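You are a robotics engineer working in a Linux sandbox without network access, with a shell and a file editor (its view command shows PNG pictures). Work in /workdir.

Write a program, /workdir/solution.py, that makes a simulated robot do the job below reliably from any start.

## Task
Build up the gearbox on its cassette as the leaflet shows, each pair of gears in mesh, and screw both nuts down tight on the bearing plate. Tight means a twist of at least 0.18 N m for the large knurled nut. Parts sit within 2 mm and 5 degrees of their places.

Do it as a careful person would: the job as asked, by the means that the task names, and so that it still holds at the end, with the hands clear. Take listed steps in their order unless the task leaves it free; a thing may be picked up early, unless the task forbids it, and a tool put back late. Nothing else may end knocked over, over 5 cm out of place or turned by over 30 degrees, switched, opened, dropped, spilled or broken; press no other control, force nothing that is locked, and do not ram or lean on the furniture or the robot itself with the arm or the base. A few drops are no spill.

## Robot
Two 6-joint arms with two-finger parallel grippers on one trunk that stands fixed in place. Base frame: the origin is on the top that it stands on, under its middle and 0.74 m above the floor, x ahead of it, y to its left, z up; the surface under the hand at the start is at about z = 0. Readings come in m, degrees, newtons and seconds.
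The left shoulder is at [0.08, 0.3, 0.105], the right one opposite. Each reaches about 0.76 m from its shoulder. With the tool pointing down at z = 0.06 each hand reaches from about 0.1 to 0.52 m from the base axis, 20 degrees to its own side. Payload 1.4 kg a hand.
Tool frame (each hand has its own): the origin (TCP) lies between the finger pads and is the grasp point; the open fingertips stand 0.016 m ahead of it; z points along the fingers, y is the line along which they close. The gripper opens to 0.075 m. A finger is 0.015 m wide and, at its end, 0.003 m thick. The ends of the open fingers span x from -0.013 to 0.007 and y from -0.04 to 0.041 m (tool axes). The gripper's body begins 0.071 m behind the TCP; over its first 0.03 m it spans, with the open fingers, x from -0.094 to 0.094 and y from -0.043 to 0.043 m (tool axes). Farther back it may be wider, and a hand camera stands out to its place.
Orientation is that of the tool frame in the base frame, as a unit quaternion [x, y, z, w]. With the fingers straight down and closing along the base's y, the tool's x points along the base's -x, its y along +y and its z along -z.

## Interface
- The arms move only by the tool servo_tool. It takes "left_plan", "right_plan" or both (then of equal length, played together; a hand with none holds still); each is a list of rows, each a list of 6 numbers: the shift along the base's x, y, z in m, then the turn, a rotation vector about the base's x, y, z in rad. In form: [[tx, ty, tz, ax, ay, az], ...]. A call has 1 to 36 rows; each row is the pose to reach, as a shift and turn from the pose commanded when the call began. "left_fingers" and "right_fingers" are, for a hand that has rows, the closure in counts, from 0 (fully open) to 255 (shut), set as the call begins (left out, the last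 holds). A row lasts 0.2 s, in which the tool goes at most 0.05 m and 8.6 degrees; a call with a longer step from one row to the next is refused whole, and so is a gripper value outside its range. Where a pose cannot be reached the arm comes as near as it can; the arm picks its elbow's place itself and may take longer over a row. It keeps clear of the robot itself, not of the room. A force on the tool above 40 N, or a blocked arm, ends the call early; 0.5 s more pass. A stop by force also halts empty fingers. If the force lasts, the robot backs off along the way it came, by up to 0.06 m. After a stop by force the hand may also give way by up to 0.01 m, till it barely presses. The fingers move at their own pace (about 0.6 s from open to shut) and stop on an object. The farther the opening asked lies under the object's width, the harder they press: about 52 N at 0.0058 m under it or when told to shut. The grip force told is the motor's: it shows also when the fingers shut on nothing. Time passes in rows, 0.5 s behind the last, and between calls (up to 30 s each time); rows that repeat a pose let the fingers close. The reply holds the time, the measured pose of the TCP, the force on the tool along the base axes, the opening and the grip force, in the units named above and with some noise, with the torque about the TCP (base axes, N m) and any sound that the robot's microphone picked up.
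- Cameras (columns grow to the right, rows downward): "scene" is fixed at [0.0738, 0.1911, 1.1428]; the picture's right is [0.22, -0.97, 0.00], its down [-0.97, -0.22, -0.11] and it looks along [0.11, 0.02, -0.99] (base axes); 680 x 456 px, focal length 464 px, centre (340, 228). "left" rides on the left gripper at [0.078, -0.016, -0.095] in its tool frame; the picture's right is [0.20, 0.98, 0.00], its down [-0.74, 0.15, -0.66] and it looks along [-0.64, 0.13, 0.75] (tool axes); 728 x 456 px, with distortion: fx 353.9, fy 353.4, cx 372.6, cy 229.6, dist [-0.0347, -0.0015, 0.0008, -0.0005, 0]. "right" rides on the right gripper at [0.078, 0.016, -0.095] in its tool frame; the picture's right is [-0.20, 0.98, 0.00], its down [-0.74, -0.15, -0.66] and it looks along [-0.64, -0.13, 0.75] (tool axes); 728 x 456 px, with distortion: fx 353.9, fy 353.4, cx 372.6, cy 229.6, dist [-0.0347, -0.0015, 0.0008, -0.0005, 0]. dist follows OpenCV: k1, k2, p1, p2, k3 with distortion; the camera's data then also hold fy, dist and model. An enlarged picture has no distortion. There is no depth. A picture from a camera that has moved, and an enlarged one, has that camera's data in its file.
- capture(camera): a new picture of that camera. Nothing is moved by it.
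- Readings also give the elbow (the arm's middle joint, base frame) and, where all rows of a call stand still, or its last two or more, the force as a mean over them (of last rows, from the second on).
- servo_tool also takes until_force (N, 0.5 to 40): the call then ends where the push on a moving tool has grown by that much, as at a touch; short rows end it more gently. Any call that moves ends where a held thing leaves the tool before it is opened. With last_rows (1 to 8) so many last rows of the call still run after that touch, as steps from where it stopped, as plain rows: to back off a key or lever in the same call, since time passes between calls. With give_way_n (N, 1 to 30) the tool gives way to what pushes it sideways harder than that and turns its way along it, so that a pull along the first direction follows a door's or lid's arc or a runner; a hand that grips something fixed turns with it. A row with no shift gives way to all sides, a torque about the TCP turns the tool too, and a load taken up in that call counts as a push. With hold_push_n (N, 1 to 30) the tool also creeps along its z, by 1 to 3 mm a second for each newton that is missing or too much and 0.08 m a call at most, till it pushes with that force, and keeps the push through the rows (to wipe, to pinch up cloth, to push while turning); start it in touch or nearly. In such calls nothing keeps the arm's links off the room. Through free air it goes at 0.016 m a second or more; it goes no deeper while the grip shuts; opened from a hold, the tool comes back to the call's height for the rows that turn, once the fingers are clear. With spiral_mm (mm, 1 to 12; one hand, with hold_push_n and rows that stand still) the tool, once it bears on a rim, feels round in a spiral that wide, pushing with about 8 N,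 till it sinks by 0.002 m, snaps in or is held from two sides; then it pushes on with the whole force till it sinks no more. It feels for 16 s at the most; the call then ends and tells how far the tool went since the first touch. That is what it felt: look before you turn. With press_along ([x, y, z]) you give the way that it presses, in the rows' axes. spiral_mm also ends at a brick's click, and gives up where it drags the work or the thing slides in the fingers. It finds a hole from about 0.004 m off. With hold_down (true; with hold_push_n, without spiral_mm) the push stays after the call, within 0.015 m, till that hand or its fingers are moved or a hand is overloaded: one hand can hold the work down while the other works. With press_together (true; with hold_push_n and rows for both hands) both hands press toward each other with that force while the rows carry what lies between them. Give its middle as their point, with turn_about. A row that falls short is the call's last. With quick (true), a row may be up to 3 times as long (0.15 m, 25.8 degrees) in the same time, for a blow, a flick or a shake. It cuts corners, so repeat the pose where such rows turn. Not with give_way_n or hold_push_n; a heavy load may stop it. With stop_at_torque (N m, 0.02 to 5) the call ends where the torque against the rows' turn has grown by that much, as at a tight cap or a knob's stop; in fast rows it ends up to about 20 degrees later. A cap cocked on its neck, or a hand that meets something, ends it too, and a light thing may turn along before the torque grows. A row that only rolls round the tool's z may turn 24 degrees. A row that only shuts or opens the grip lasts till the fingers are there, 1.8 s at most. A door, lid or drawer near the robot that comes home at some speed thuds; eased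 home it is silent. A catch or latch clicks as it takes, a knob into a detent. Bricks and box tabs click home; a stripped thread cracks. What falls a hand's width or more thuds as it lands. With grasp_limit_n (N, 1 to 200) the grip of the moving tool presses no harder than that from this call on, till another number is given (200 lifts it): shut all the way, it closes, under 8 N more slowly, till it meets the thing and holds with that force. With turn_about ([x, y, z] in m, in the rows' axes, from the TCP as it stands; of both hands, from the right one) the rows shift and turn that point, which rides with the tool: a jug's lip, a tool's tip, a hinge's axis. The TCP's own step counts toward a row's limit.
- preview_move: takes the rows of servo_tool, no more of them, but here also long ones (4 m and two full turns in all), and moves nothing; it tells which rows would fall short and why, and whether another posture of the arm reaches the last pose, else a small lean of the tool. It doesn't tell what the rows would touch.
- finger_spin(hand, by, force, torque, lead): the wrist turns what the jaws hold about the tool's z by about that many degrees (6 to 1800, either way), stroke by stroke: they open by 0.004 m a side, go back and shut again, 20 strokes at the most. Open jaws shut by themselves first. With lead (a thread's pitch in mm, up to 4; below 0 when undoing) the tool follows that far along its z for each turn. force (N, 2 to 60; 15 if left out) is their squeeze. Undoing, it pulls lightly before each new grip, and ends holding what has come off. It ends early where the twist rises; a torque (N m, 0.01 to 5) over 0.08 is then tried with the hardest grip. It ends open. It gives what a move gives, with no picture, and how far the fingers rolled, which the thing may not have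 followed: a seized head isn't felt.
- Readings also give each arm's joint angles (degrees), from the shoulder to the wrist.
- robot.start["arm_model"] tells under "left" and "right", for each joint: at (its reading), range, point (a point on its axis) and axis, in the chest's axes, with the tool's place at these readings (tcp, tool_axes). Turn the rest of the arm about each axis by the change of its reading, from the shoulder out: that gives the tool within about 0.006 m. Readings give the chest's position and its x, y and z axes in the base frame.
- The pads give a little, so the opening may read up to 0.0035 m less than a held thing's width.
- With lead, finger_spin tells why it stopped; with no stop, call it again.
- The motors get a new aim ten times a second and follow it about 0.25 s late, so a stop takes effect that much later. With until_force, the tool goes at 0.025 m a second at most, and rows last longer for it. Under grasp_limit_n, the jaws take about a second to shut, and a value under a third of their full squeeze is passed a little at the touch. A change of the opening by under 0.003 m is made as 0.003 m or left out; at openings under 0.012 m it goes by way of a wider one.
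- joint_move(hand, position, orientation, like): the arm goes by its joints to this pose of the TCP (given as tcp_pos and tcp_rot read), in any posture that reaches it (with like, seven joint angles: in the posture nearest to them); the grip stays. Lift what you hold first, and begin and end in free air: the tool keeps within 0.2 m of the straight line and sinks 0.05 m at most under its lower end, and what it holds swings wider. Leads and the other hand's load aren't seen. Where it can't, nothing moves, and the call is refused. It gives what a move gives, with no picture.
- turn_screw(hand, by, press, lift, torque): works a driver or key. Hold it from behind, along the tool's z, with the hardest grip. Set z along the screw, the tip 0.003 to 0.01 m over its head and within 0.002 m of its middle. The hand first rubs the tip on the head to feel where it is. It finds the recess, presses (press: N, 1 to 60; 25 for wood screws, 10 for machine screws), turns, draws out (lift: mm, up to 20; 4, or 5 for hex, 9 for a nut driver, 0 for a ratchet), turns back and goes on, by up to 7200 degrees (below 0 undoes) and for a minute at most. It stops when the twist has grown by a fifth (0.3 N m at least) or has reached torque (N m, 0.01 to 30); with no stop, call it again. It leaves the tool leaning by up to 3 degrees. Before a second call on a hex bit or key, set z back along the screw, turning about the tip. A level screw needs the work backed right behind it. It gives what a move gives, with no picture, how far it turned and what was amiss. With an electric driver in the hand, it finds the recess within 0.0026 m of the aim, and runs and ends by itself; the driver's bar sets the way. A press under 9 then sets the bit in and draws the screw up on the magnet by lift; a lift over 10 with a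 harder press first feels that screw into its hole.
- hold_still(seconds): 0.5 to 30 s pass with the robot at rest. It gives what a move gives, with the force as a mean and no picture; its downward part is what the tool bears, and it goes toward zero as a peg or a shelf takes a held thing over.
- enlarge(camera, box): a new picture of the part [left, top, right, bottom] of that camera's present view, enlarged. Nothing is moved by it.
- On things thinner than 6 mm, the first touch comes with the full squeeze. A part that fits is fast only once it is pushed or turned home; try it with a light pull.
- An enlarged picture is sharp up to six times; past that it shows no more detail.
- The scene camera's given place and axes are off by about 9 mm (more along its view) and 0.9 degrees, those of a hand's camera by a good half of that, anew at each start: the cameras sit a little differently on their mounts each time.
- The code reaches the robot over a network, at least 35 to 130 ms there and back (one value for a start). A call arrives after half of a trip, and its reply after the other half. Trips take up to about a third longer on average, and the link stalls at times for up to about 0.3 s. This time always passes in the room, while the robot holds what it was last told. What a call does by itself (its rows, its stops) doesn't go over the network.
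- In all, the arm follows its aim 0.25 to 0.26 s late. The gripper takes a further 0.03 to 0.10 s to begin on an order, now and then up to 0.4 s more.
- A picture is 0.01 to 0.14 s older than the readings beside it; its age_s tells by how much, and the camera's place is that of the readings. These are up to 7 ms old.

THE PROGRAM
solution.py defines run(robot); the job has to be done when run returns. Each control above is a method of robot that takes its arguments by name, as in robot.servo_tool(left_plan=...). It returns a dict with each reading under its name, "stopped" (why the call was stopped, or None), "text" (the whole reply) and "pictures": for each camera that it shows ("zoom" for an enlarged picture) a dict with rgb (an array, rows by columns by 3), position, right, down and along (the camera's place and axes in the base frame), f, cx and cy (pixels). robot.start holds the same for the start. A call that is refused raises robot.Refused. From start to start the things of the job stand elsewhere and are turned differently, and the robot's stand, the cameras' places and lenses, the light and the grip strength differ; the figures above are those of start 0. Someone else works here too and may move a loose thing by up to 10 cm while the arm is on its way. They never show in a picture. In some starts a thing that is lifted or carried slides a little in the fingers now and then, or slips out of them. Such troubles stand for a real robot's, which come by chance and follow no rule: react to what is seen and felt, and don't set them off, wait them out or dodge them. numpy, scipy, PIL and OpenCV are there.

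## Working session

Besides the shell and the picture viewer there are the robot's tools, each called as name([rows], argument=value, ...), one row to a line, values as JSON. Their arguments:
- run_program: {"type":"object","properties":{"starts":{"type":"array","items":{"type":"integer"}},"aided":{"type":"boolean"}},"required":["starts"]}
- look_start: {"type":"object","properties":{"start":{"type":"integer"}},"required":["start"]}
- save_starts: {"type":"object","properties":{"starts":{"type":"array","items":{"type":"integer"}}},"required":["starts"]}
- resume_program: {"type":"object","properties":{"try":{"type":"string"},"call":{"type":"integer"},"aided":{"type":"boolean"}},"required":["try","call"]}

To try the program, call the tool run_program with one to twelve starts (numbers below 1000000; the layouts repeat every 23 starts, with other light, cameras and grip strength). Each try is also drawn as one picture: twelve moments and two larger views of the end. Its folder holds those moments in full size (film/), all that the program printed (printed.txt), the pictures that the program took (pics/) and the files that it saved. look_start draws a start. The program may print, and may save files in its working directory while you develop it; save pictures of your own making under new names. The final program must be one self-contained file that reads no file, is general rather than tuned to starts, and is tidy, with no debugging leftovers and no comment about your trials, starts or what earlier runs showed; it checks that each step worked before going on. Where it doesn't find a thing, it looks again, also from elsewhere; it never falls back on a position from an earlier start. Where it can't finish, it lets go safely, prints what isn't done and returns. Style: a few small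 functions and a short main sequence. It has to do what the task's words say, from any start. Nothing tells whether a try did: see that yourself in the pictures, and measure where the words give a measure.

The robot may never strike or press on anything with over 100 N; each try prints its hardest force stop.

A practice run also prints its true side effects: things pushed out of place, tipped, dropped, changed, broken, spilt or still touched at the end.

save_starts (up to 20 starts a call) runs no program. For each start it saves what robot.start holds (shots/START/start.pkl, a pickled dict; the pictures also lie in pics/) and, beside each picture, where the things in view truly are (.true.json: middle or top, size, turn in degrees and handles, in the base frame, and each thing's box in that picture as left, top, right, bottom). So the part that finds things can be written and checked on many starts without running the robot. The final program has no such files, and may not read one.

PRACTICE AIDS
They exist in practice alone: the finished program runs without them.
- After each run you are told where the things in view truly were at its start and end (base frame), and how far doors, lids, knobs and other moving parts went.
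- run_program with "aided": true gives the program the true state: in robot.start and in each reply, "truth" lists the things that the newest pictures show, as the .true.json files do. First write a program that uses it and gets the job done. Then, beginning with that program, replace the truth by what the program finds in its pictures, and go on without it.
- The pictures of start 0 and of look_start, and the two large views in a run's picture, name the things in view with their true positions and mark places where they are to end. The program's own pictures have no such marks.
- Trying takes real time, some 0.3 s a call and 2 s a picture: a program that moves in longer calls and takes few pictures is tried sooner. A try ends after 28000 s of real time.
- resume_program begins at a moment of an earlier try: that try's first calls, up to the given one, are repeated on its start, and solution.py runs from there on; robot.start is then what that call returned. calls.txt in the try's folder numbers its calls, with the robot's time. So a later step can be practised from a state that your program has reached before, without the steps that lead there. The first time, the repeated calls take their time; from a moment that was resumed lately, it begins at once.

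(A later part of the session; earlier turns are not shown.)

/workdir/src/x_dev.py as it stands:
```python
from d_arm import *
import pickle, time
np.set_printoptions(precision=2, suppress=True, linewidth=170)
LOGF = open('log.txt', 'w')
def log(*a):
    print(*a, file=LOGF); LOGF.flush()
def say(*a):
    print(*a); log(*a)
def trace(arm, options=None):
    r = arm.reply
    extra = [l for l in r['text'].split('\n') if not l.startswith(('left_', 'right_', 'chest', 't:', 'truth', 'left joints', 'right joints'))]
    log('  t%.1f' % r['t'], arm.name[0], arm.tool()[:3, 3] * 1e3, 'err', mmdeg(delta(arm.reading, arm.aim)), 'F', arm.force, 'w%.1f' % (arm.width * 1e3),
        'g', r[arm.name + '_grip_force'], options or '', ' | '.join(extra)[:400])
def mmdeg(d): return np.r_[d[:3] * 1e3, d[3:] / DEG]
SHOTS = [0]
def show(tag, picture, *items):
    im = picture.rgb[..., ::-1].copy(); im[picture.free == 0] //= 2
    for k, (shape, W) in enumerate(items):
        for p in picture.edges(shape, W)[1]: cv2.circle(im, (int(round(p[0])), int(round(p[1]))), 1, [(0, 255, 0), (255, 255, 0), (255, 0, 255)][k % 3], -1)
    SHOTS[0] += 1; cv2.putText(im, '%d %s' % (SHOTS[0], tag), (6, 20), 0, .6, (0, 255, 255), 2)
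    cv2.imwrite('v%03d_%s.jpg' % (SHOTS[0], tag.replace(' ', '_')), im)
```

```bash
cd /workdir && ls && cat build.py && wc -l src/*.py
```

```text
build.py
dev
kin0.py
layouts.pkl
mont.py
pics
runs
shots
solution.py
src
start0
tools_layouts.py
view
import sys,re
def build(files,dev=True,out='/workdir/solution.py'):
    s=''
    for f in files:
        for l in open('/workdir/src/'+f):
            if re.match(r'from [a-z]_\w+ import \*',l): continue
            if not dev and l.rstrip().endswith('# DEV'): continue
            s+=l
    s=re.sub(r'\n{4,}','\n\n\n',s)
    open(out,'w').write(s)
if __name__=='__main__':
    import glob,os
    core=sorted(os.path.basename(f) for f in glob.glob('/workdir/src/[a-m]_*.py'))
    if sys.argv[1:]==['final']: build(core,False)
    else: build(core+['x_dev.py']+sys.argv[1:])
   97 src/a_geom.py
  188 src/b_vision.py
   65 src/c_parts.py
  125 src/d_arm.py
  110 src/e_plan.py
   21 src/t_1.py
   26 src/t_2.py
   45 src/t_common.py
   21 src/x_dev.py
  698 total
```

```bash
cd /workdir && cat src/a_geom.py src/b_vision.py
```

```text
import cv2
import numpy as np
from numpy.linalg import inv, norm
from scipy.optimize import least_squares
from scipy.spatial.transform import Rotation

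MM, DEG = 1e-3, np.pi / 180


# ---------------------------------------------------------------- poses

def rot(v):
    return cv2.Rodrigues(np.array(v, float))[0]


def rotvec(R):
    return Rotation.from_matrix(R).as_rotvec()


def pose(R=np.eye(3), p=(0, 0, 0)):
    T = np.eye(4)
    T[:3, :3], T[:3, 3] = R, p
    return T


def flat(x, y, z=0, yaw=0):
    return pose(rot([0, 0, yaw]), (x, y, z))


def apply(T, P):
    return P @ T[:3, :3].T + T[:3, 3]


def delta(A, B):
    """Shift and turn that lead from pose B to pose A."""
    return np.r_[A[:3, 3] - B[:3, 3], rotvec(A[:3, :3] @ B[:3, :3].T)]


def nudge(T, d):
    return pose(rot(d[3:]) @ T[:3, :3], T[:3, 3] + d[:3])


def raised(T, h):
    return flat(0, 0, h) @ T


def yaw_of(T):
    return np.arctan2(T[1, 0], T[0, 0])


def line(A, B, step=.02, turn=.1):
    d = delta(B, A)
    n = int(np.ceil(max(norm(d[:3]) / step, norm(d[3:]) / turn, 1)))
    return [nudge(A, d * i / n) for i in range(1, n + 1)]


# ---------------------------------------------------------------- kinematics
# Joints: base yaw, shoulder, elbow, wrist pitch, wrist tilt, roll.

UPPER, FORE, WRIST, CRANK = .264, .2522, .074, 13.75 * DEG
TCP = np.array([.044, 0, .1663])
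LOW = np.array([-140, -88, 28, -88, -88, -118]) * DEG
HIGH = np.array([140, 118, 175, 88, 88, 118]) * DEG


def forward(side, q):
    elbow, pitch = q[1] + q[2] - CRANK, q[1] + q[2] + q[3]
    r = .02 + UPPER * np.sin(q[1]) + FORE * np.sin(elbow) + WRIST * np.sin(pitch)
    z = .105 + UPPER * np.cos(q[1]) + FORE * np.cos(elbow) + WRIST * np.cos(pitch)
    R = rot([0, 0, q[0]]) @ rot([0, pitch, 0]) @ rot([q[4], 0, 0]) @ rot([0, 0, q[5]])
    return pose(R, R @ TCP + [.06 + r * np.cos(q[0]), .3 * side + r * np.sin(q[0]), z])


def inverse(side, T):
    """Joint angles for a tool pose; out of reach they break the elbow's limit."""
    w = T[:3, 3] - T[:3, :3] @ TCP - [.06, .3 * side, .105]
    yaw = np.arctan2(w[1], w[0])
    M = rot([0, 0, -yaw]) @ T[:3, :3]
    pitch = np.arctan2(M[0, 2], M[2, 2]) % (2 * np.pi)
    r, z = np.hypot(w[0], w[1]) - .02 - WRIST * np.sin(pitch), w[2] - WRIST * np.cos(pitch)
    bend = np.arccos(np.clip((r * r + z * z - UPPER ** 2 - FORE ** 2) / (2 * UPPER * FORE), -1, 1))
    shoulder = np.arctan2(r, z) - np.arctan2(FORE * np.sin(bend), UPPER + FORE * np.cos(bend))
    return np.array([yaw, shoulder, bend + CRANK, pitch - shoulder - bend - CRANK,
                     -np.arcsin(M[1, 2]), np.arctan2(M[1, 0], M[1, 1])])


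def slack(q):
    """The angle that is left to the nearest joint limit."""
    return min((q - LOW).min(), (HIGH - q).min())


def weight_torques(q):
    """Rough torque of the arm's own weight on each joint, N m."""
    pitch = q[1] + q[2] + q[3]
    hand = .05 * np.cos(q[4]) * np.sin(pitch) + WRIST * np.sin(pitch)
    fore = 13 * hand + 22 * FORE * np.sin(q[1] + q[2] - CRANK)
    return np.array([0, fore + 34 * UPPER * np.sin(q[1]), fore, 13 * hand, .65 * np.cos(pitch) * -np.sin(q[4]), 0])
from a_geom import *


# ---------------------------------------------------------------- shapes

def outline(x0, x1, y0, y1, z):
    return [(x0, y0, z), (x1, y0, z), (x1, y1, z), (x0, y1, z), (x0, y0, z)]


class Shape:
    """A thing's solid and its visible edges, given in mm.

    rods: upright cylinders (x, y, r, z0, z1); cores: the same, without a sharp outline;
    boxes: (x0, x1, y0, y1, z0, z1); rings: level circles (x, y, r, z); paths: polylines.
    """

    def __init__(self, rods=(), cores=(), boxes=(), rings=(), paths=(), step=1.2):
        self.rods = np.reshape(rods, (-1, 5)) * MM
        self.round = np.reshape([*rods, *cores], (-1, 5)) * MM
        self.boxes = np.reshape(boxes, (-1, 6)) * MM
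        points, tangents = [np.zeros((0, 3))], [np.zeros((0, 3))]
        for x, y, r, z in rings:
            a = np.linspace(0, 2 * np.pi, int(2 * np.pi * r / step) + 8, endpoint=False)
            points.append(np.c_[x + r * np.cos(a), y + r * np.sin(a), z + 0 * a])
            tangents.append(np.c_[-np.sin(a), np.cos(a), 0 * a])
        for path in paths:
            for p, d in zip(path, np.diff(path, axis=0)):
                t = np.linspace(.04, .96, int(norm(d) / step / 1.5) + 2)[:, None]
                points.append(p + t * d)
                tangents.append(0 * t + d / norm(d))
        self.points, self.tangents = np.vstack(points) * MM, np.vstack(tangents)

    def edges(self, eye):
        """Edge points and their directions, with the rods' outlines as seen from eye."""
        points, tangents = [self.points], [self.tangents]
        for x, y, r, z0, z1 in self.rods:
            toward = np.arctan2(eye[1] - y, eye[0] - x)
            spread = np.arccos(min(1, r / np.hypot(eye[0] - x, eye[1] - y)))
            z = np.arange(z0 + MM, z1 - MM / 2, 2 * MM)
            for a in (toward - spread, toward + spread):
                points.append(np.c_[x + r * np.cos(a) + 0 * z, y + r * np.sin(a) + 0 * z, z])
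                tangents.append(np.tile([0, 0, 1.], (len(z), 1)))
        return np.vstack(points), np.vstack(tangents)

    def hides(self, P, eye, grow=-.3 * MM):
        """Which of the points P the solid hides from eye."""
        d, hidden = eye - P + 1e-9, np.zeros(len(P), bool)
        for x, y, r, z0, z1 in self.round:
            o = P[:, :2] - [x, y]
            a, b = (d[:, :2] ** 2).sum(1), (o * d[:, :2]).sum(1)
            root = np.sqrt(np.maximum(b * b - a * ((o * o).sum(1) - (r + grow) ** 2), 0))
            t = np.sort([(z0 - grow - P[:, 2]) / d[:, 2], (z1 + grow - P[:, 2]) / d[:, 2]], 0)
            hidden |= np.maximum((-b - root) / a, t[0]).clip(0) < np.minimum((root - b) / a, t[1]).clip(None, 1)
        for box in self.boxes:
            t = np.sort([(box[::2] - grow - P) / d, (box[1::2] + grow - P) / d], 0)
            hidden |= t[0].max(1).clip(0) < t[1].min(1).clip(None, 1)
        return hidden

    def distance(self, P):
        """Distance of each point from the solid, zero inside."""
        near = np.full(len(P), np.inf)
        for x, y, r, z0, z1 in self.round:
            side = np.hypot(P[:, 0] - x, P[:, 1] - y) - r
            near = np.minimum(near, np.hypot(side.clip(0), np.maximum(z0 - P[:, 2], P[:, 2] - z1).clip(0)))
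        for box in self.boxes:
            near = np.minimum(near, norm(np.maximum(box[::2] - P, P - box[1::2]).clip(0), axis=1))
        return near

    def hull(self):
        """Points spread over the solid's surface."""
        a = np.arange(12) * np.pi / 6
        points = [np.c_[x + r * np.cos(a), y + r * np.sin(a), z + 0 * a]
                  for x, y, r, z0, z1 in self.round for z in np.linspace(z0, z1, int((z1 - z0) / .02) + 2)]
        for box in self.boxes:
            axes = [np.linspace(lo, hi, int((hi - lo) / .015) + 2) for lo, hi in box.reshape(3, 2)]
            points.append(np.stack(np.meshgrid(*axes), -1).reshape(-1, 3))
        return np.vstack(points)


FINGER = np.array([(-18, 0, 0), (-6, 0, 16), (5, 0, 16), (5, 2.9, 16), (5.3, 7.6, -11.2), (5.2, 15.6, -30)])
FINGER_BACK = np.array([(-80, 0, -60), (5, 0, -60), (5, 28, -60), (-80, 10, -60)])


def both_fingers(points, width):
    return [(points + [0, width / MM / 2, 0]) * [1, side, 1] for side in (1, -1)]


# ---------------------------------------------------------------- pictures

class Picture:
    """An undistorted picture, the camera's pose, and the things that stand in the view."""

    def __init__(self, data):
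        self.rgb, self.f, self.centre = data['rgb'], data['f'], np.array([data['cx'], data['cy']])
        self.pose = pose(np.c_[data['right'], data['down'], data['along']], data['position'])
        self.soft = cv2.GaussianBlur(np.sqrt(self.rgb.astype(np.float32) + 10), (0, 0), 1)
        self.free = np.pad(np.ones(np.subtract(self.rgb.shape[:2], 8), np.uint8), 4)
        self.screens = []

    def pixels(self, P):
        X = apply(inv(self.pose), P)
        return self.f * X[..., :2] / X[..., 2:].clip(.005) + self.centre

    def blank(self, P):
        """Leave out the part of the picture that the convex hull of P covers."""
        hull = cv2.convexHull(self.pixels(P).astype(np.int32))
        cv2.fillConvexPoly(self.free, hull, 0)
        cv2.polylines(self.free, [hull], True, 0, 7)

    def sees(self, P):
        seen = sample(self.free, self.pixels(P)[None])[0] > 0
        for shape, W in self.screens:
            seen &= ~shape.hides(apply(inv(W), P), (inv(W) @ self.pose)[:3, 3], .5 * MM)
        return seen

    def edges(self, shape, W):
        """A shape's visible edge points at pose W, their pixels and their normals there."""
        eye = (inv(W) @ self.pose)[:3, 3]
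        P, D = shape.edges(eye)
        keep = ~shape.hides(P, eye) & self.sees(apply(W, P))
        P, D = apply(W, P[keep]), D[keep] @ W[:3, :3].T
        u = self.pixels(P)
        t = self.pixels(P + 1e-4 * D) - u
        return P, u, t[:, ::-1] * [-1, 1] / (norm(t, axis=1)[:, None] + 1e-12)

    def match(self, u, normal, blur):
        """For each pixel, the way along its normal to the likeliest edge, and how likely that is."""
        reach = int(2.5 * blur) + 3
        k = np.arange(-reach, reach + 1)
        U, along = u[:, None] + k[:, None] * normal[:, None], 1.5 * normal[:, None, ::-1] * [1, -1]
        colour = sum(sample(self.soft, U + i * along) for i in (-1, 0, 1)) / 3
        g = norm(colour[:, 2:] - colour[:, :-2], axis=2)
        a, b, c = g[:, :-2], g[:, 1:-1], g[:, 2:]
        way = k[2:-2] + ((a - c) / (2 * (a - 2 * b + c) - 1e-9)).clip(-.5, .5)
        weight = ((b >= a) & (b > c)) * b * b / (b * b + .25) * np.exp(-way ** 2 / (2 * blur ** 2))
        best = np.arange(len(u)), weight.argmax(1)
        return way[best], weight[best]


def sample(image, u):
    u = u.astype(np.float32)
    return cv2.remap(image, u[..., 0], u[..., 1], cv2.INTER_LINEAR)


def fit(pictures, shape, guess, spread, blurs=(10, 7, 5, 3.5, 2.5, 1.7, 1.2, 1.2), start=None):
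    """Move a shape till its edges lie on those in the pictures.

    spread tells how far off guess may be (6 figures, or a covariance). Gives the pose,
    the information that the pictures hold on it, and the share of edges that were found.
    """
    prior = inv(spread if np.ndim(spread) == 2 else np.diag(np.square(spread)))
    W = guess if start is None else start
    for blur in np.repeat(blurs, 2):
        info, pull, weights = np.zeros((6, 6)), np.zeros(6), []
        for picture in pictures:
            P, u, normal = picture.edges(shape, W)
            if len(P) < 10:
                continue
            way, weight = picture.match(u, normal, blur)
            X = apply(inv(picture.pose), P)
            G = np.c_[normal, -(normal * X[:, :2]).sum(1) / X[:, 2]] * picture.f / X[:, 2:] @ picture.pose[:3, :3].T
            J = np.c_[G, np.cross(P - W[:3, 3], G)]
            info += J.T * weight @ J / (10 * blur ** 2)
            pull += J.T * weight @ way / (10 * blur ** 2)
            weights += list(weight)
        W = nudge(W, np.linalg.solve(info + prior, pull - prior @ delta(W, guess)))
    return W, info, sum(weights) / (len(weights) + 10)


def slide(picture, shape, W, shifts):
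    """The pose, among W shifted by each of shifts, that best lines the shape up with the picture's edges."""
    P, _, normal = picture.edges(shape, W)
    if len(P) < 10:
        return W
    keep = slice(None, None, len(P) // 150 + 1)
    P, normal = P[keep], normal[keep]
    soft = cv2.GaussianBlur(picture.soft, (0, 0), 2.5)
    U = picture.pixels(P + shifts[:, None])
    gx, gy = (sample(cv2.Sobel(soft, -1, *axis) / 8, U) for axis in ((1, 0), (0, 1)))
    across = norm(gx * normal[:, :1] + gy * normal[:, 1:], axis=2)
    along = norm(gx * normal[:, 1:] - gy * normal[:, :1], axis=2)
    return flat(*shifts[((across - along) / (across + along + .15)).mean(1).argmax()]) @ W


def lattice(reach, step):
    """Shifts on a grid; reach gives its half size along x, y and z."""
    axes = [np.arange(-r, r + step / 2, step) for r in reach]
    return np.stack(np.meshgrid(*axes), -1).reshape(-1, 3)
```

```bash
cd /workdir && cat src/c_parts.py src/d_arm.py src/e_plan.py
```

```text
from b_vision import *


# ---------------------------------------------------------------- the things of the job (mm)
# The cassette's frame lies on the table between the seats, with x toward the green post.

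SEAT = {'input': -23, 'output': 23}
POSTS, POST_TOP, STUD_TOP = (-66, 74), 106, 125.5
SEAT_FLOOR, BAR_TOP, SHAFT_FOOT, SHAFT_TOP = 17, 22.5, 8, 117

CASSETTE = Shape(
    rods=[rod for x in POSTS for rod in ((x, 0, 8.9, BAR_TOP, POST_TOP), (x, 0, 3.85, POST_TOP, 124))],
    boxes=[(-92, 100, -50, 50, 1.4, 8), (-79, 87, -26, 26, 8, BAR_TOP)],
    rings=[(x, 0, r, z) for x in POSTS for r, z in ((8.9, BAR_TOP), (8.9, POST_TOP), (2.9, STUD_TOP))]
    + [(x, 0, 17.2, BAR_TOP) for x in SEAT.values()] + [(x, y, 7.2, 8.5) for x in (-80, 88) for y in (-39, 39)],
    paths=[outline(-92, 100, -50, 50, 1.4), outline(-80.3, 88.3, -27.2, 27.2, 8), outline(-79, 87, -26, 26, BAR_TOP)],
    step=1.6)
BEARING = Shape(rods=[(0, 0, 16, 0, 9.6)], step=.7,
                rings=[(0, 0, 15.9, 9.5), (0, 0, 13.27, 10), (0, 0, 8.5, 10), (0, 0, 5.9, 10)])
INPUT_SHAFT = Shape(
    rods=[(0, 0, 5.9, 1.5, 19), (0, 0, 11.1, 31, 40.5), (0, 0, 7.4, 40.5, 96.3), (0, 0, 5.9, 96.3, 107.5)],
    cores=[(0, 0, 15, 19, 29)],
    rings=[(0, 0, 5.9, 1.5), (0, 0, 11.1, 31), (0, 0, 11.1, 40.5), (0, 0, 7.4, 40.5), (0, 0, 7.4, 96.3), (0, 0, 5.9, 97.8), (0, 0, 4.4, 109)])
OUTPUT_SHAFT = Shape(
    rods=[(0, 0, 10.7, 19, 22), (0, 0, 8.4, 22, 96.4), (0, 0, 5.9, 96.4, 107.5)], cores=[(0, 0, 5.9, 0, 19)],
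    rings=[(0, 0, 10.7, 19), (0, 0, 10.7, 22), (0, 0, 8.4, 22), (0, 0, 8.4, 96.4), (0, 0, 5.9, 97.8), (0, 0, 4.4, 109)])
PLATE = Shape(
    boxes=[(-80, 88, -20, 20, 0, 12)],
    rings=[(x, 0, r, 12) for x in SEAT.values() for r in (6.1, 9.4)] + [(x, 0, 4.3, 12) for x in POSTS],
    paths=[outline(-80, 88, -20, 20, 12)] + [[(x, -20, 12), (x, 20, 12)] for x in (44, 56)])
NUT = Shape(rods=[(0, 0, 11.7, 2, 15)], cores=[(0, 0, 13, 0, 2)], step=.7,
            rings=[(0, 0, 11.7, 15), (0, 0, 4.5, 15), (0, 0, 13, 0)])
STAND = Shape(cores=[(60, 300, 78, 0, 135), (60, -300, 78, 0, 135), (0, 0, 42, 0, 1200)],
              boxes=[(-50, 25, -340, 340, 0, 60), (-2000, 2000, -2000, 2000, -500, 0)])  # the robot's stand and the table
BLOCK = Shape(boxes=[(-52, 52, -22, 22, 0, 24)], paths=[outline(-52, 52, -22, 22, z) for z in (0, 24)])


def gear_shape(teeth, hub, bore):
    return Shape(rods=[(0, 0, hub, 9, 18.6)], cores=[(0, 0, teeth + 2, 0, 9)], step=.7,
                 rings=[(0, 0, teeth - 2.5, 9), (0, 0, hub, 18.5), (0, 0, bore, 19)])


class Part:
    """A part: its shape, where the fingers take it, and its place on the cassette."""

    def __init__(self, name, shape, width, tip, x, z, entry):
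        self.name, self.shape, self.width, self.tip = name, shape, width * MM, tip * MM
        self.place = flat(x * MM, 0, z * MM)
        self.entry = (entry - z) * MM  # height above its place at which it first meets the assembly
        self.short = max(0, BAR_TOP + .5 - z - tip) * MM  # the fingertips stop it this far above its place
        self.pose = None


def parts_in_order():
    parts = [Part('bearing', BEARING, 32, 2.5, x, SEAT_FLOOR, BAR_TOP) for x in SEAT.values()]
    parts += [Part('input shaft', INPUT_SHAFT, 15, 76, SEAT['input'], SHAFT_FOOT, 27),
              Part('output shaft', OUTPUT_SHAFT, 17, 76, SEAT['output'], SHAFT_FOOT, 27)]
    for colour, pinion, z in (('white', 13, 29.5), ('yellow', 17, 48.5), ('red', 21, 67.5), ('blue', 24, 86.5)):
        parts.append(Part(colour + ' output gear', gear_shape(46 - pinion, 14.2, 8.95), 28.4, 11,
                          SEAT['output'], z, SHAFT_TOP))
        if colour != 'white':
            parts.append(Part(colour + ' input gear', gear_shape(pinion, 12.65, 7.95), 25.3, 11,
                              SEAT['input'], z, SHAFT_TOP))
    parts.append(Part('plate', PLATE, 40, 2.5, 0, POST_TOP, STUD_TOP))
    return parts + [Part('nut', NUT, 23.4, 4, x, POST_TOP + 12, STUD_TOP) for x in POSTS]
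from c_parts import *


# ---------------------------------------------------------------- the arm

FINGER_BALLS = [(3.5, 14.5, 1.5), (-4.5, 14.5, 1.5), (3, 7, 2.2), (-11, 7, 2), (2, -2, 3), (-18, -2, 2.5), (1, -11, 4),
                (-12, -11, 4), (-26, -11, 3), (-1, -20, 6), (-17, -20, 5), (-34, -20, 3), (-3, -30, 8), (-22, -30, 7),
                (-43, -30, 4), (-5, -40, 10), (-28, -40, 9), (-54, -40, 5), (-6, -55, 13), (-30, -55, 13),
                (-55, -57, 12), (-80, -59, 11)]
HAND_BALLS = ([(x, y, -68, 10) for x in np.linspace(-84, -4, 7) for y in np.linspace(-33, 33, 6)]
              + [(-44, 0, z, 36) for z in (-105, -135, -165)] + [(x, 0, -105, 16) for x in (10, 40)])
TIPS, HAND = 8, 2 * len(FINGER_BALLS)  # where the fingertips and the fingers end in Arm.balls


class Setback(Exception):
    """A step did not work; it may be tried again."""


class Arm:
    """One arm. Poses are true poses of the fingers, by the arm's calibration."""

    SPREAD = np.r_[[.04] * 6, [.008] * 6, .002, .002, .002, .006, .006, .006, .008, .008, .004, .015, .015, .01]

    def __init__(self, robot, name):
        self.robot, self.name, self.side = robot, name, 1 if name == 'left' else -1
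        self.errors = np.zeros(24)  # joint offsets, joint sag, the hand's pose, the stand's pose
        self.load = None  # the held part and its pose in the tool frame
        self.read(robot.start)
        self.aim = self.reading
        self.given_mount = self.mount = inv(self.reading) @ Picture(robot.start['pictures'][name]).pose

    def read(self, reply):
        turn = Rotation.from_quat(reply[self.name + '_tcp_rot']).as_matrix()
        self.reading = pose(turn, reply[self.name + '_tcp_pos'])
        self.q = inverse(self.side, self.reading)
        self.width, self.force = reply[self.name + '_grip_width'], np.array(reply[self.name + '_ft_force'])
        self.reply = reply
        return reply

    def tool(self, q=None, errors=None):
        q, e = self.q if q is None else q, self.errors if errors is None else errors
        bent = q + e[:6] + e[6:12] * weight_torques(q)
        return nudge(np.eye(4), e[18:]) @ forward(self.side, bent) @ nudge(np.eye(4), e[12:18])

    def joints(self, T):
        e = self.errors
        bent = inverse(self.side, inv(nudge(np.eye(4), e[18:])) @ T @ inv(nudge(np.eye(4), e[12:18])))
        q = bent - e[:6]
        for _ in range(2):
            q = bent - e[:6] - e[6:12] * weight_torques(q)
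        return q

    def play(self, postures, opening=None, **options):
        """Run through joint postures; gives the reason for a stop, or None."""
        if opening is not None:
            options[self.name + '_fingers'] = int(np.clip(255 * (1 - opening / .075), 0, 255))
        poses = [forward(self.side, q) for q in postures]
        for i in range(0, len(poses), 36):
            rows = [delta(T, self.aim).tolist() for T in poses[i:i + 36]]
            reply = self.read(self.robot.servo_tool(**{self.name + '_plan': rows}, **options))
            self.aim = poses[i:i + 36][-1]
            trace(self, options)  # DEV
            if 'out of reach' in reply['text']:
                self.relax()
                raise Setback('the %s arm could not reach' % self.name)
            if reply['stopped'] or 'hold_push_n' in options:
                self.relax()
                return reply['stopped']

    def relax(self):
        """Command the pose that the hand has got to."""
        self.aim = self.reading
        self.read(self.robot.joint_move(hand=self.name, position=self.aim[:3, 3].tolist(),
                                        orientation=Rotation.from_matrix(self.aim[:3, :3]).as_quat().tolist(),
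                                        like=list(self.reply[self.name + '_joint angles'])))
        trace(self, 'relax')  # DEV

    def aimed(self):
        return inverse(self.side, self.aim)

    def follow(self, poses, opening=None, **options):
        return self.play([self.joints(T) for T in poses], opening, **options)

    def go(self, T, step=.012, **options):
        return self.follow(line(self.tool(self.aimed()), T, step), **options)

    def grip(self, opening, **options):
        return self.play([self.aimed()] * 5, opening, **options)

    def settle(self, T):
        """Go to T with a dying wobble, which takes the joints' friction out."""
        way = line(self.tool(self.aimed()), T, .01)
        for k in range(16):
            c, s = (1 - k / 16) * np.cos(k * np.pi / 2), (1 - k / 16) * np.sin(k * np.pi / 2)
            way.append(nudge(T, np.array([.005 * c, .005 * s, .002 * s, -.015 * s, .015 * c, .025 * c])))
        self.follow(way + [T])

    def look(self, at=None, size=0):
        """A picture from the hand's camera: all of its view, or a field of that size round a point."""
        box = [0, 0, 728, 456]
        if at is not None:
            X = apply(inv(self.tool() @ self.mount), at)
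            half = np.clip(177 * size / X[2], 38, 228) * np.array([1.596, 1])
            middle = np.clip(354 * X[:2] / X[2] + [372.6, 229.6], half, [728, 456] - half)
            box = [int(v) for v in (*(middle - half), *(middle + half))]
        picture = Picture(self.robot.enlarge(camera=self.name, box=box)['pictures']['zoom'])
        picture.q = self.q
        picture.pose = self.tool() @ self.mount
        for finger in both_fingers(np.vstack([FINGER, FINGER_BACK]), self.width):
            tip, root = finger[:5], finger[[0, 4, 5, 6, 7, 8, 9]]
            picture.blank(apply(self.tool(), tip * MM))
            picture.blank(apply(self.tool(), root * MM))
        return picture

    def balls(self, q, opening):
        """Fingertips, fingers, hand and arm as balls (x, y, z, r), in that order."""
        T = self.tool(q)
        wrist = T @ pose(rot([0, 0, -q[5]]) @ rot([-q[4], 0, 0]), -TCP)
        fingers = [(x, side * (opening / MM / 2 + r), z, r) for x, z, r in FINGER_BALLS for side in (1, -1)]
        hand = np.array(fingers + HAND_BALLS + [(78, -16 * self.side, -103, 24)]) * MM
        motor = np.array([(-40, 0, 0, 40), (-72, 0, 0, 42), (0, 0, -74, 45)]) * MM
        elbow = apply(flat(.06, .3 * self.side, .105, q[0]), UPPER * np.array([np.sin(q[1]), 0, np.cos(q[1])]))
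        links = np.linspace(apply(wrist, motor[2, :3]), elbow, 5)[1:]
        return np.c_[np.vstack([apply(T, hand[:, :3]), apply(wrist, motor[:, :3]), links]),
                     np.r_[hand[:, 3], motor[:, 3], [.05] * 4]]
from d_arm import *


# ---------------------------------------------------------------- planning

LEANS = np.array([0, 10, -10, 20, -20, 30, 40, 50]) * DEG
OPEN_BY, RELEASE_BY = .018, .006


def gaps(balls, things):
    """Each ball's distance from the nearest of the things."""
    P = balls[..., :3].reshape(-1, 3)
    near = np.min([shape.distance(apply(inv(W), P)) for shape, W in things], axis=0)
    return near.reshape(balls.shape[:-1]) - balls[..., 3]


def folded(arm, q):
    """Whether the hand's camera comes too near the upper arm."""
    shoulder = flat(.06, .3 * arm.side, .105, q[0]) @ pose(rot([0, q[1], 0]), (.02, 0, 0))
    camera = (inv(shoulder) @ forward(arm.side, q) @ arm.given_mount)[:3, 3]
    return norm(camera - [0, 0, np.clip(camera[2], 0, UPPER)]) < .07


def grasp(part, yaw, lean):
    """The tool's pose in the part's frame, with the fingertips at the part's grip height."""
    R = rot([0, 0, yaw]) @ rot([0, np.pi - lean, 0])
    pad = np.array([-.5, 0, 12]) * MM
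    under = .004 * np.cos(lean) + .0055 * abs(np.sin(lean))
    return pose(R, [.004 * (part.shape is PLATE), 0, part.tip + under] - R @ pad)


def height(shape):
    return shape.hull()[:, 2].max()


def best_grasp(arm, part, W, lean, yaws, lift, opening, things):
    """The cheapest of the grasps on a part at W that the arm can come straight down to: (cost, yaw)."""
    ranked, best = [], (np.inf, None)
    for yaw in yaws:
        T = W @ grasp(part, yaw, lean)
        postures = [arm.joints(raised(T, h)) for h in (0, lift)]
        room = min(map(slack, postures))
        if room > 2.5 * DEG and not any(folded(arm, q) for q in postures):
            ranked.append((.3 * abs(postures[0][5]) + max(0, 1 - room / (12 * DEG)), yaw, postures))
    for cost, yaw, postures in sorted(ranked, key=lambda entry: entry[0]):
        if cost > best[0]:
            break
        sweep = np.linspace(*(arm.balls(q, opening) for q in postures), int(lift / .012) + 2)
        free = gaps(sweep, things)
        tips, gap = free[:, :TIPS].min(), min(free[:, TIPS:].min(), gaps(sweep[0, HAND:], [(part.shape, W)]).min())
        if tips > -.001 and gap > .002:
            best = min(best, (cost + 3 * max(0, 1 - gap / .012) ** 2 + max(0, 1 - tips / .005), yaw))
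    return best


def pick_lift(part):
    return max(.035, height(part.shape) - part.tip + .012)


def place_lift(part):
    return max(part.entry + .012, height(part.shape) - part.tip + .008)


def plan_carry(arm, part, goal, lift, things):
    """How the arm best takes a part to goal: (cost, lean, yaw at the pick, yaw at the goal)."""
    best = (np.inf, None, None, None)
    turns = [[0], [np.pi]] if part.shape is PLATE else [np.arange(0, 360, 8) * DEG]
    for lean in LEANS[:1] if part.shape is NUT and lift is None else LEANS:
        for yaws in turns:
            cost = (lean / (25 * DEG)) ** 2
            if cost < best[0]:
                take, take_yaw = best_grasp(arm, part, part.pose, lean, yaws, pick_lift(part), part.width + OPEN_BY, things)
                if cost + take < best[0]:
                    put, put_yaw = best_grasp(arm, part, goal, lean, yaws, lift, part.width + RELEASE_BY, things)
                    best = min(best, (cost + take + put, lean, take_yaw, put_yaw), key=lambda entry: entry[0])
    return best


def joint_line(side, a, b):
    """Postures from a to b, near enough to each other for one row each."""
    probe = [forward(side, q) for q in np.linspace(a, b, 9)]
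    steps = np.array([delta(B, A) for A, B in zip(probe, probe[1:])])
    rows = 8 * max(norm(steps[:, :3], axis=1).max() / .035, norm(steps[:, 3:], axis=1).max() / .13)
    return list(np.linspace(a, b, int(rows) + 2)[1:])


def route(arm, goal, things):
    """Postures that lead to the goal posture, with arm, hand and load clear of the things."""
    hull = apply(arm.load[1], arm.load[0].shape.hull()) if arm.load else np.zeros((0, 3))

    def survey(postures):
        balls = np.array([np.vstack([arm.balls(q, arm.width), np.c_[apply(arm.tool(q), hull), hull[:, 0] * 0 + MM]])
                          for q in postures])
        return balls[:, 0, :3], gaps(balls, things).min(1)

    start, dice = arm.aimed(), np.random.default_rng(0)
    ends = list(zip(*survey([start, goal])))
    for attempt in range(150):
        stops = [start, goal]
        if attempt:
            ups = stops + min(1, attempt / 20) * dice.uniform([-.15, -.7, -.5, -.5, -.2, -.3], [.15, 0, .3, .2, .2, .3], (2, 6))
            stops = [start, *np.clip(ups, LOW + 2 * DEG, HIGH - 2 * DEG), goal]
        path = np.array([q for a, b in zip(stops, stops[1:]) for q in joint_line(arm.side, a, b)])
        spots, free = survey([*path, *(path + [start, *path[:-1]]) / 2])
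        wanted = .03 - .018 * attempt / 150
        for end, gap in ends:
            wanted = np.minimum(wanted, .7 * gap + .15 * norm(spots - end, axis=1))
        if (free >= wanted).all() and not any(folded(arm, q) for q in path[1:]):
            return list(path)
    raise Setback('no free way for the %s arm' % arm.name)
```

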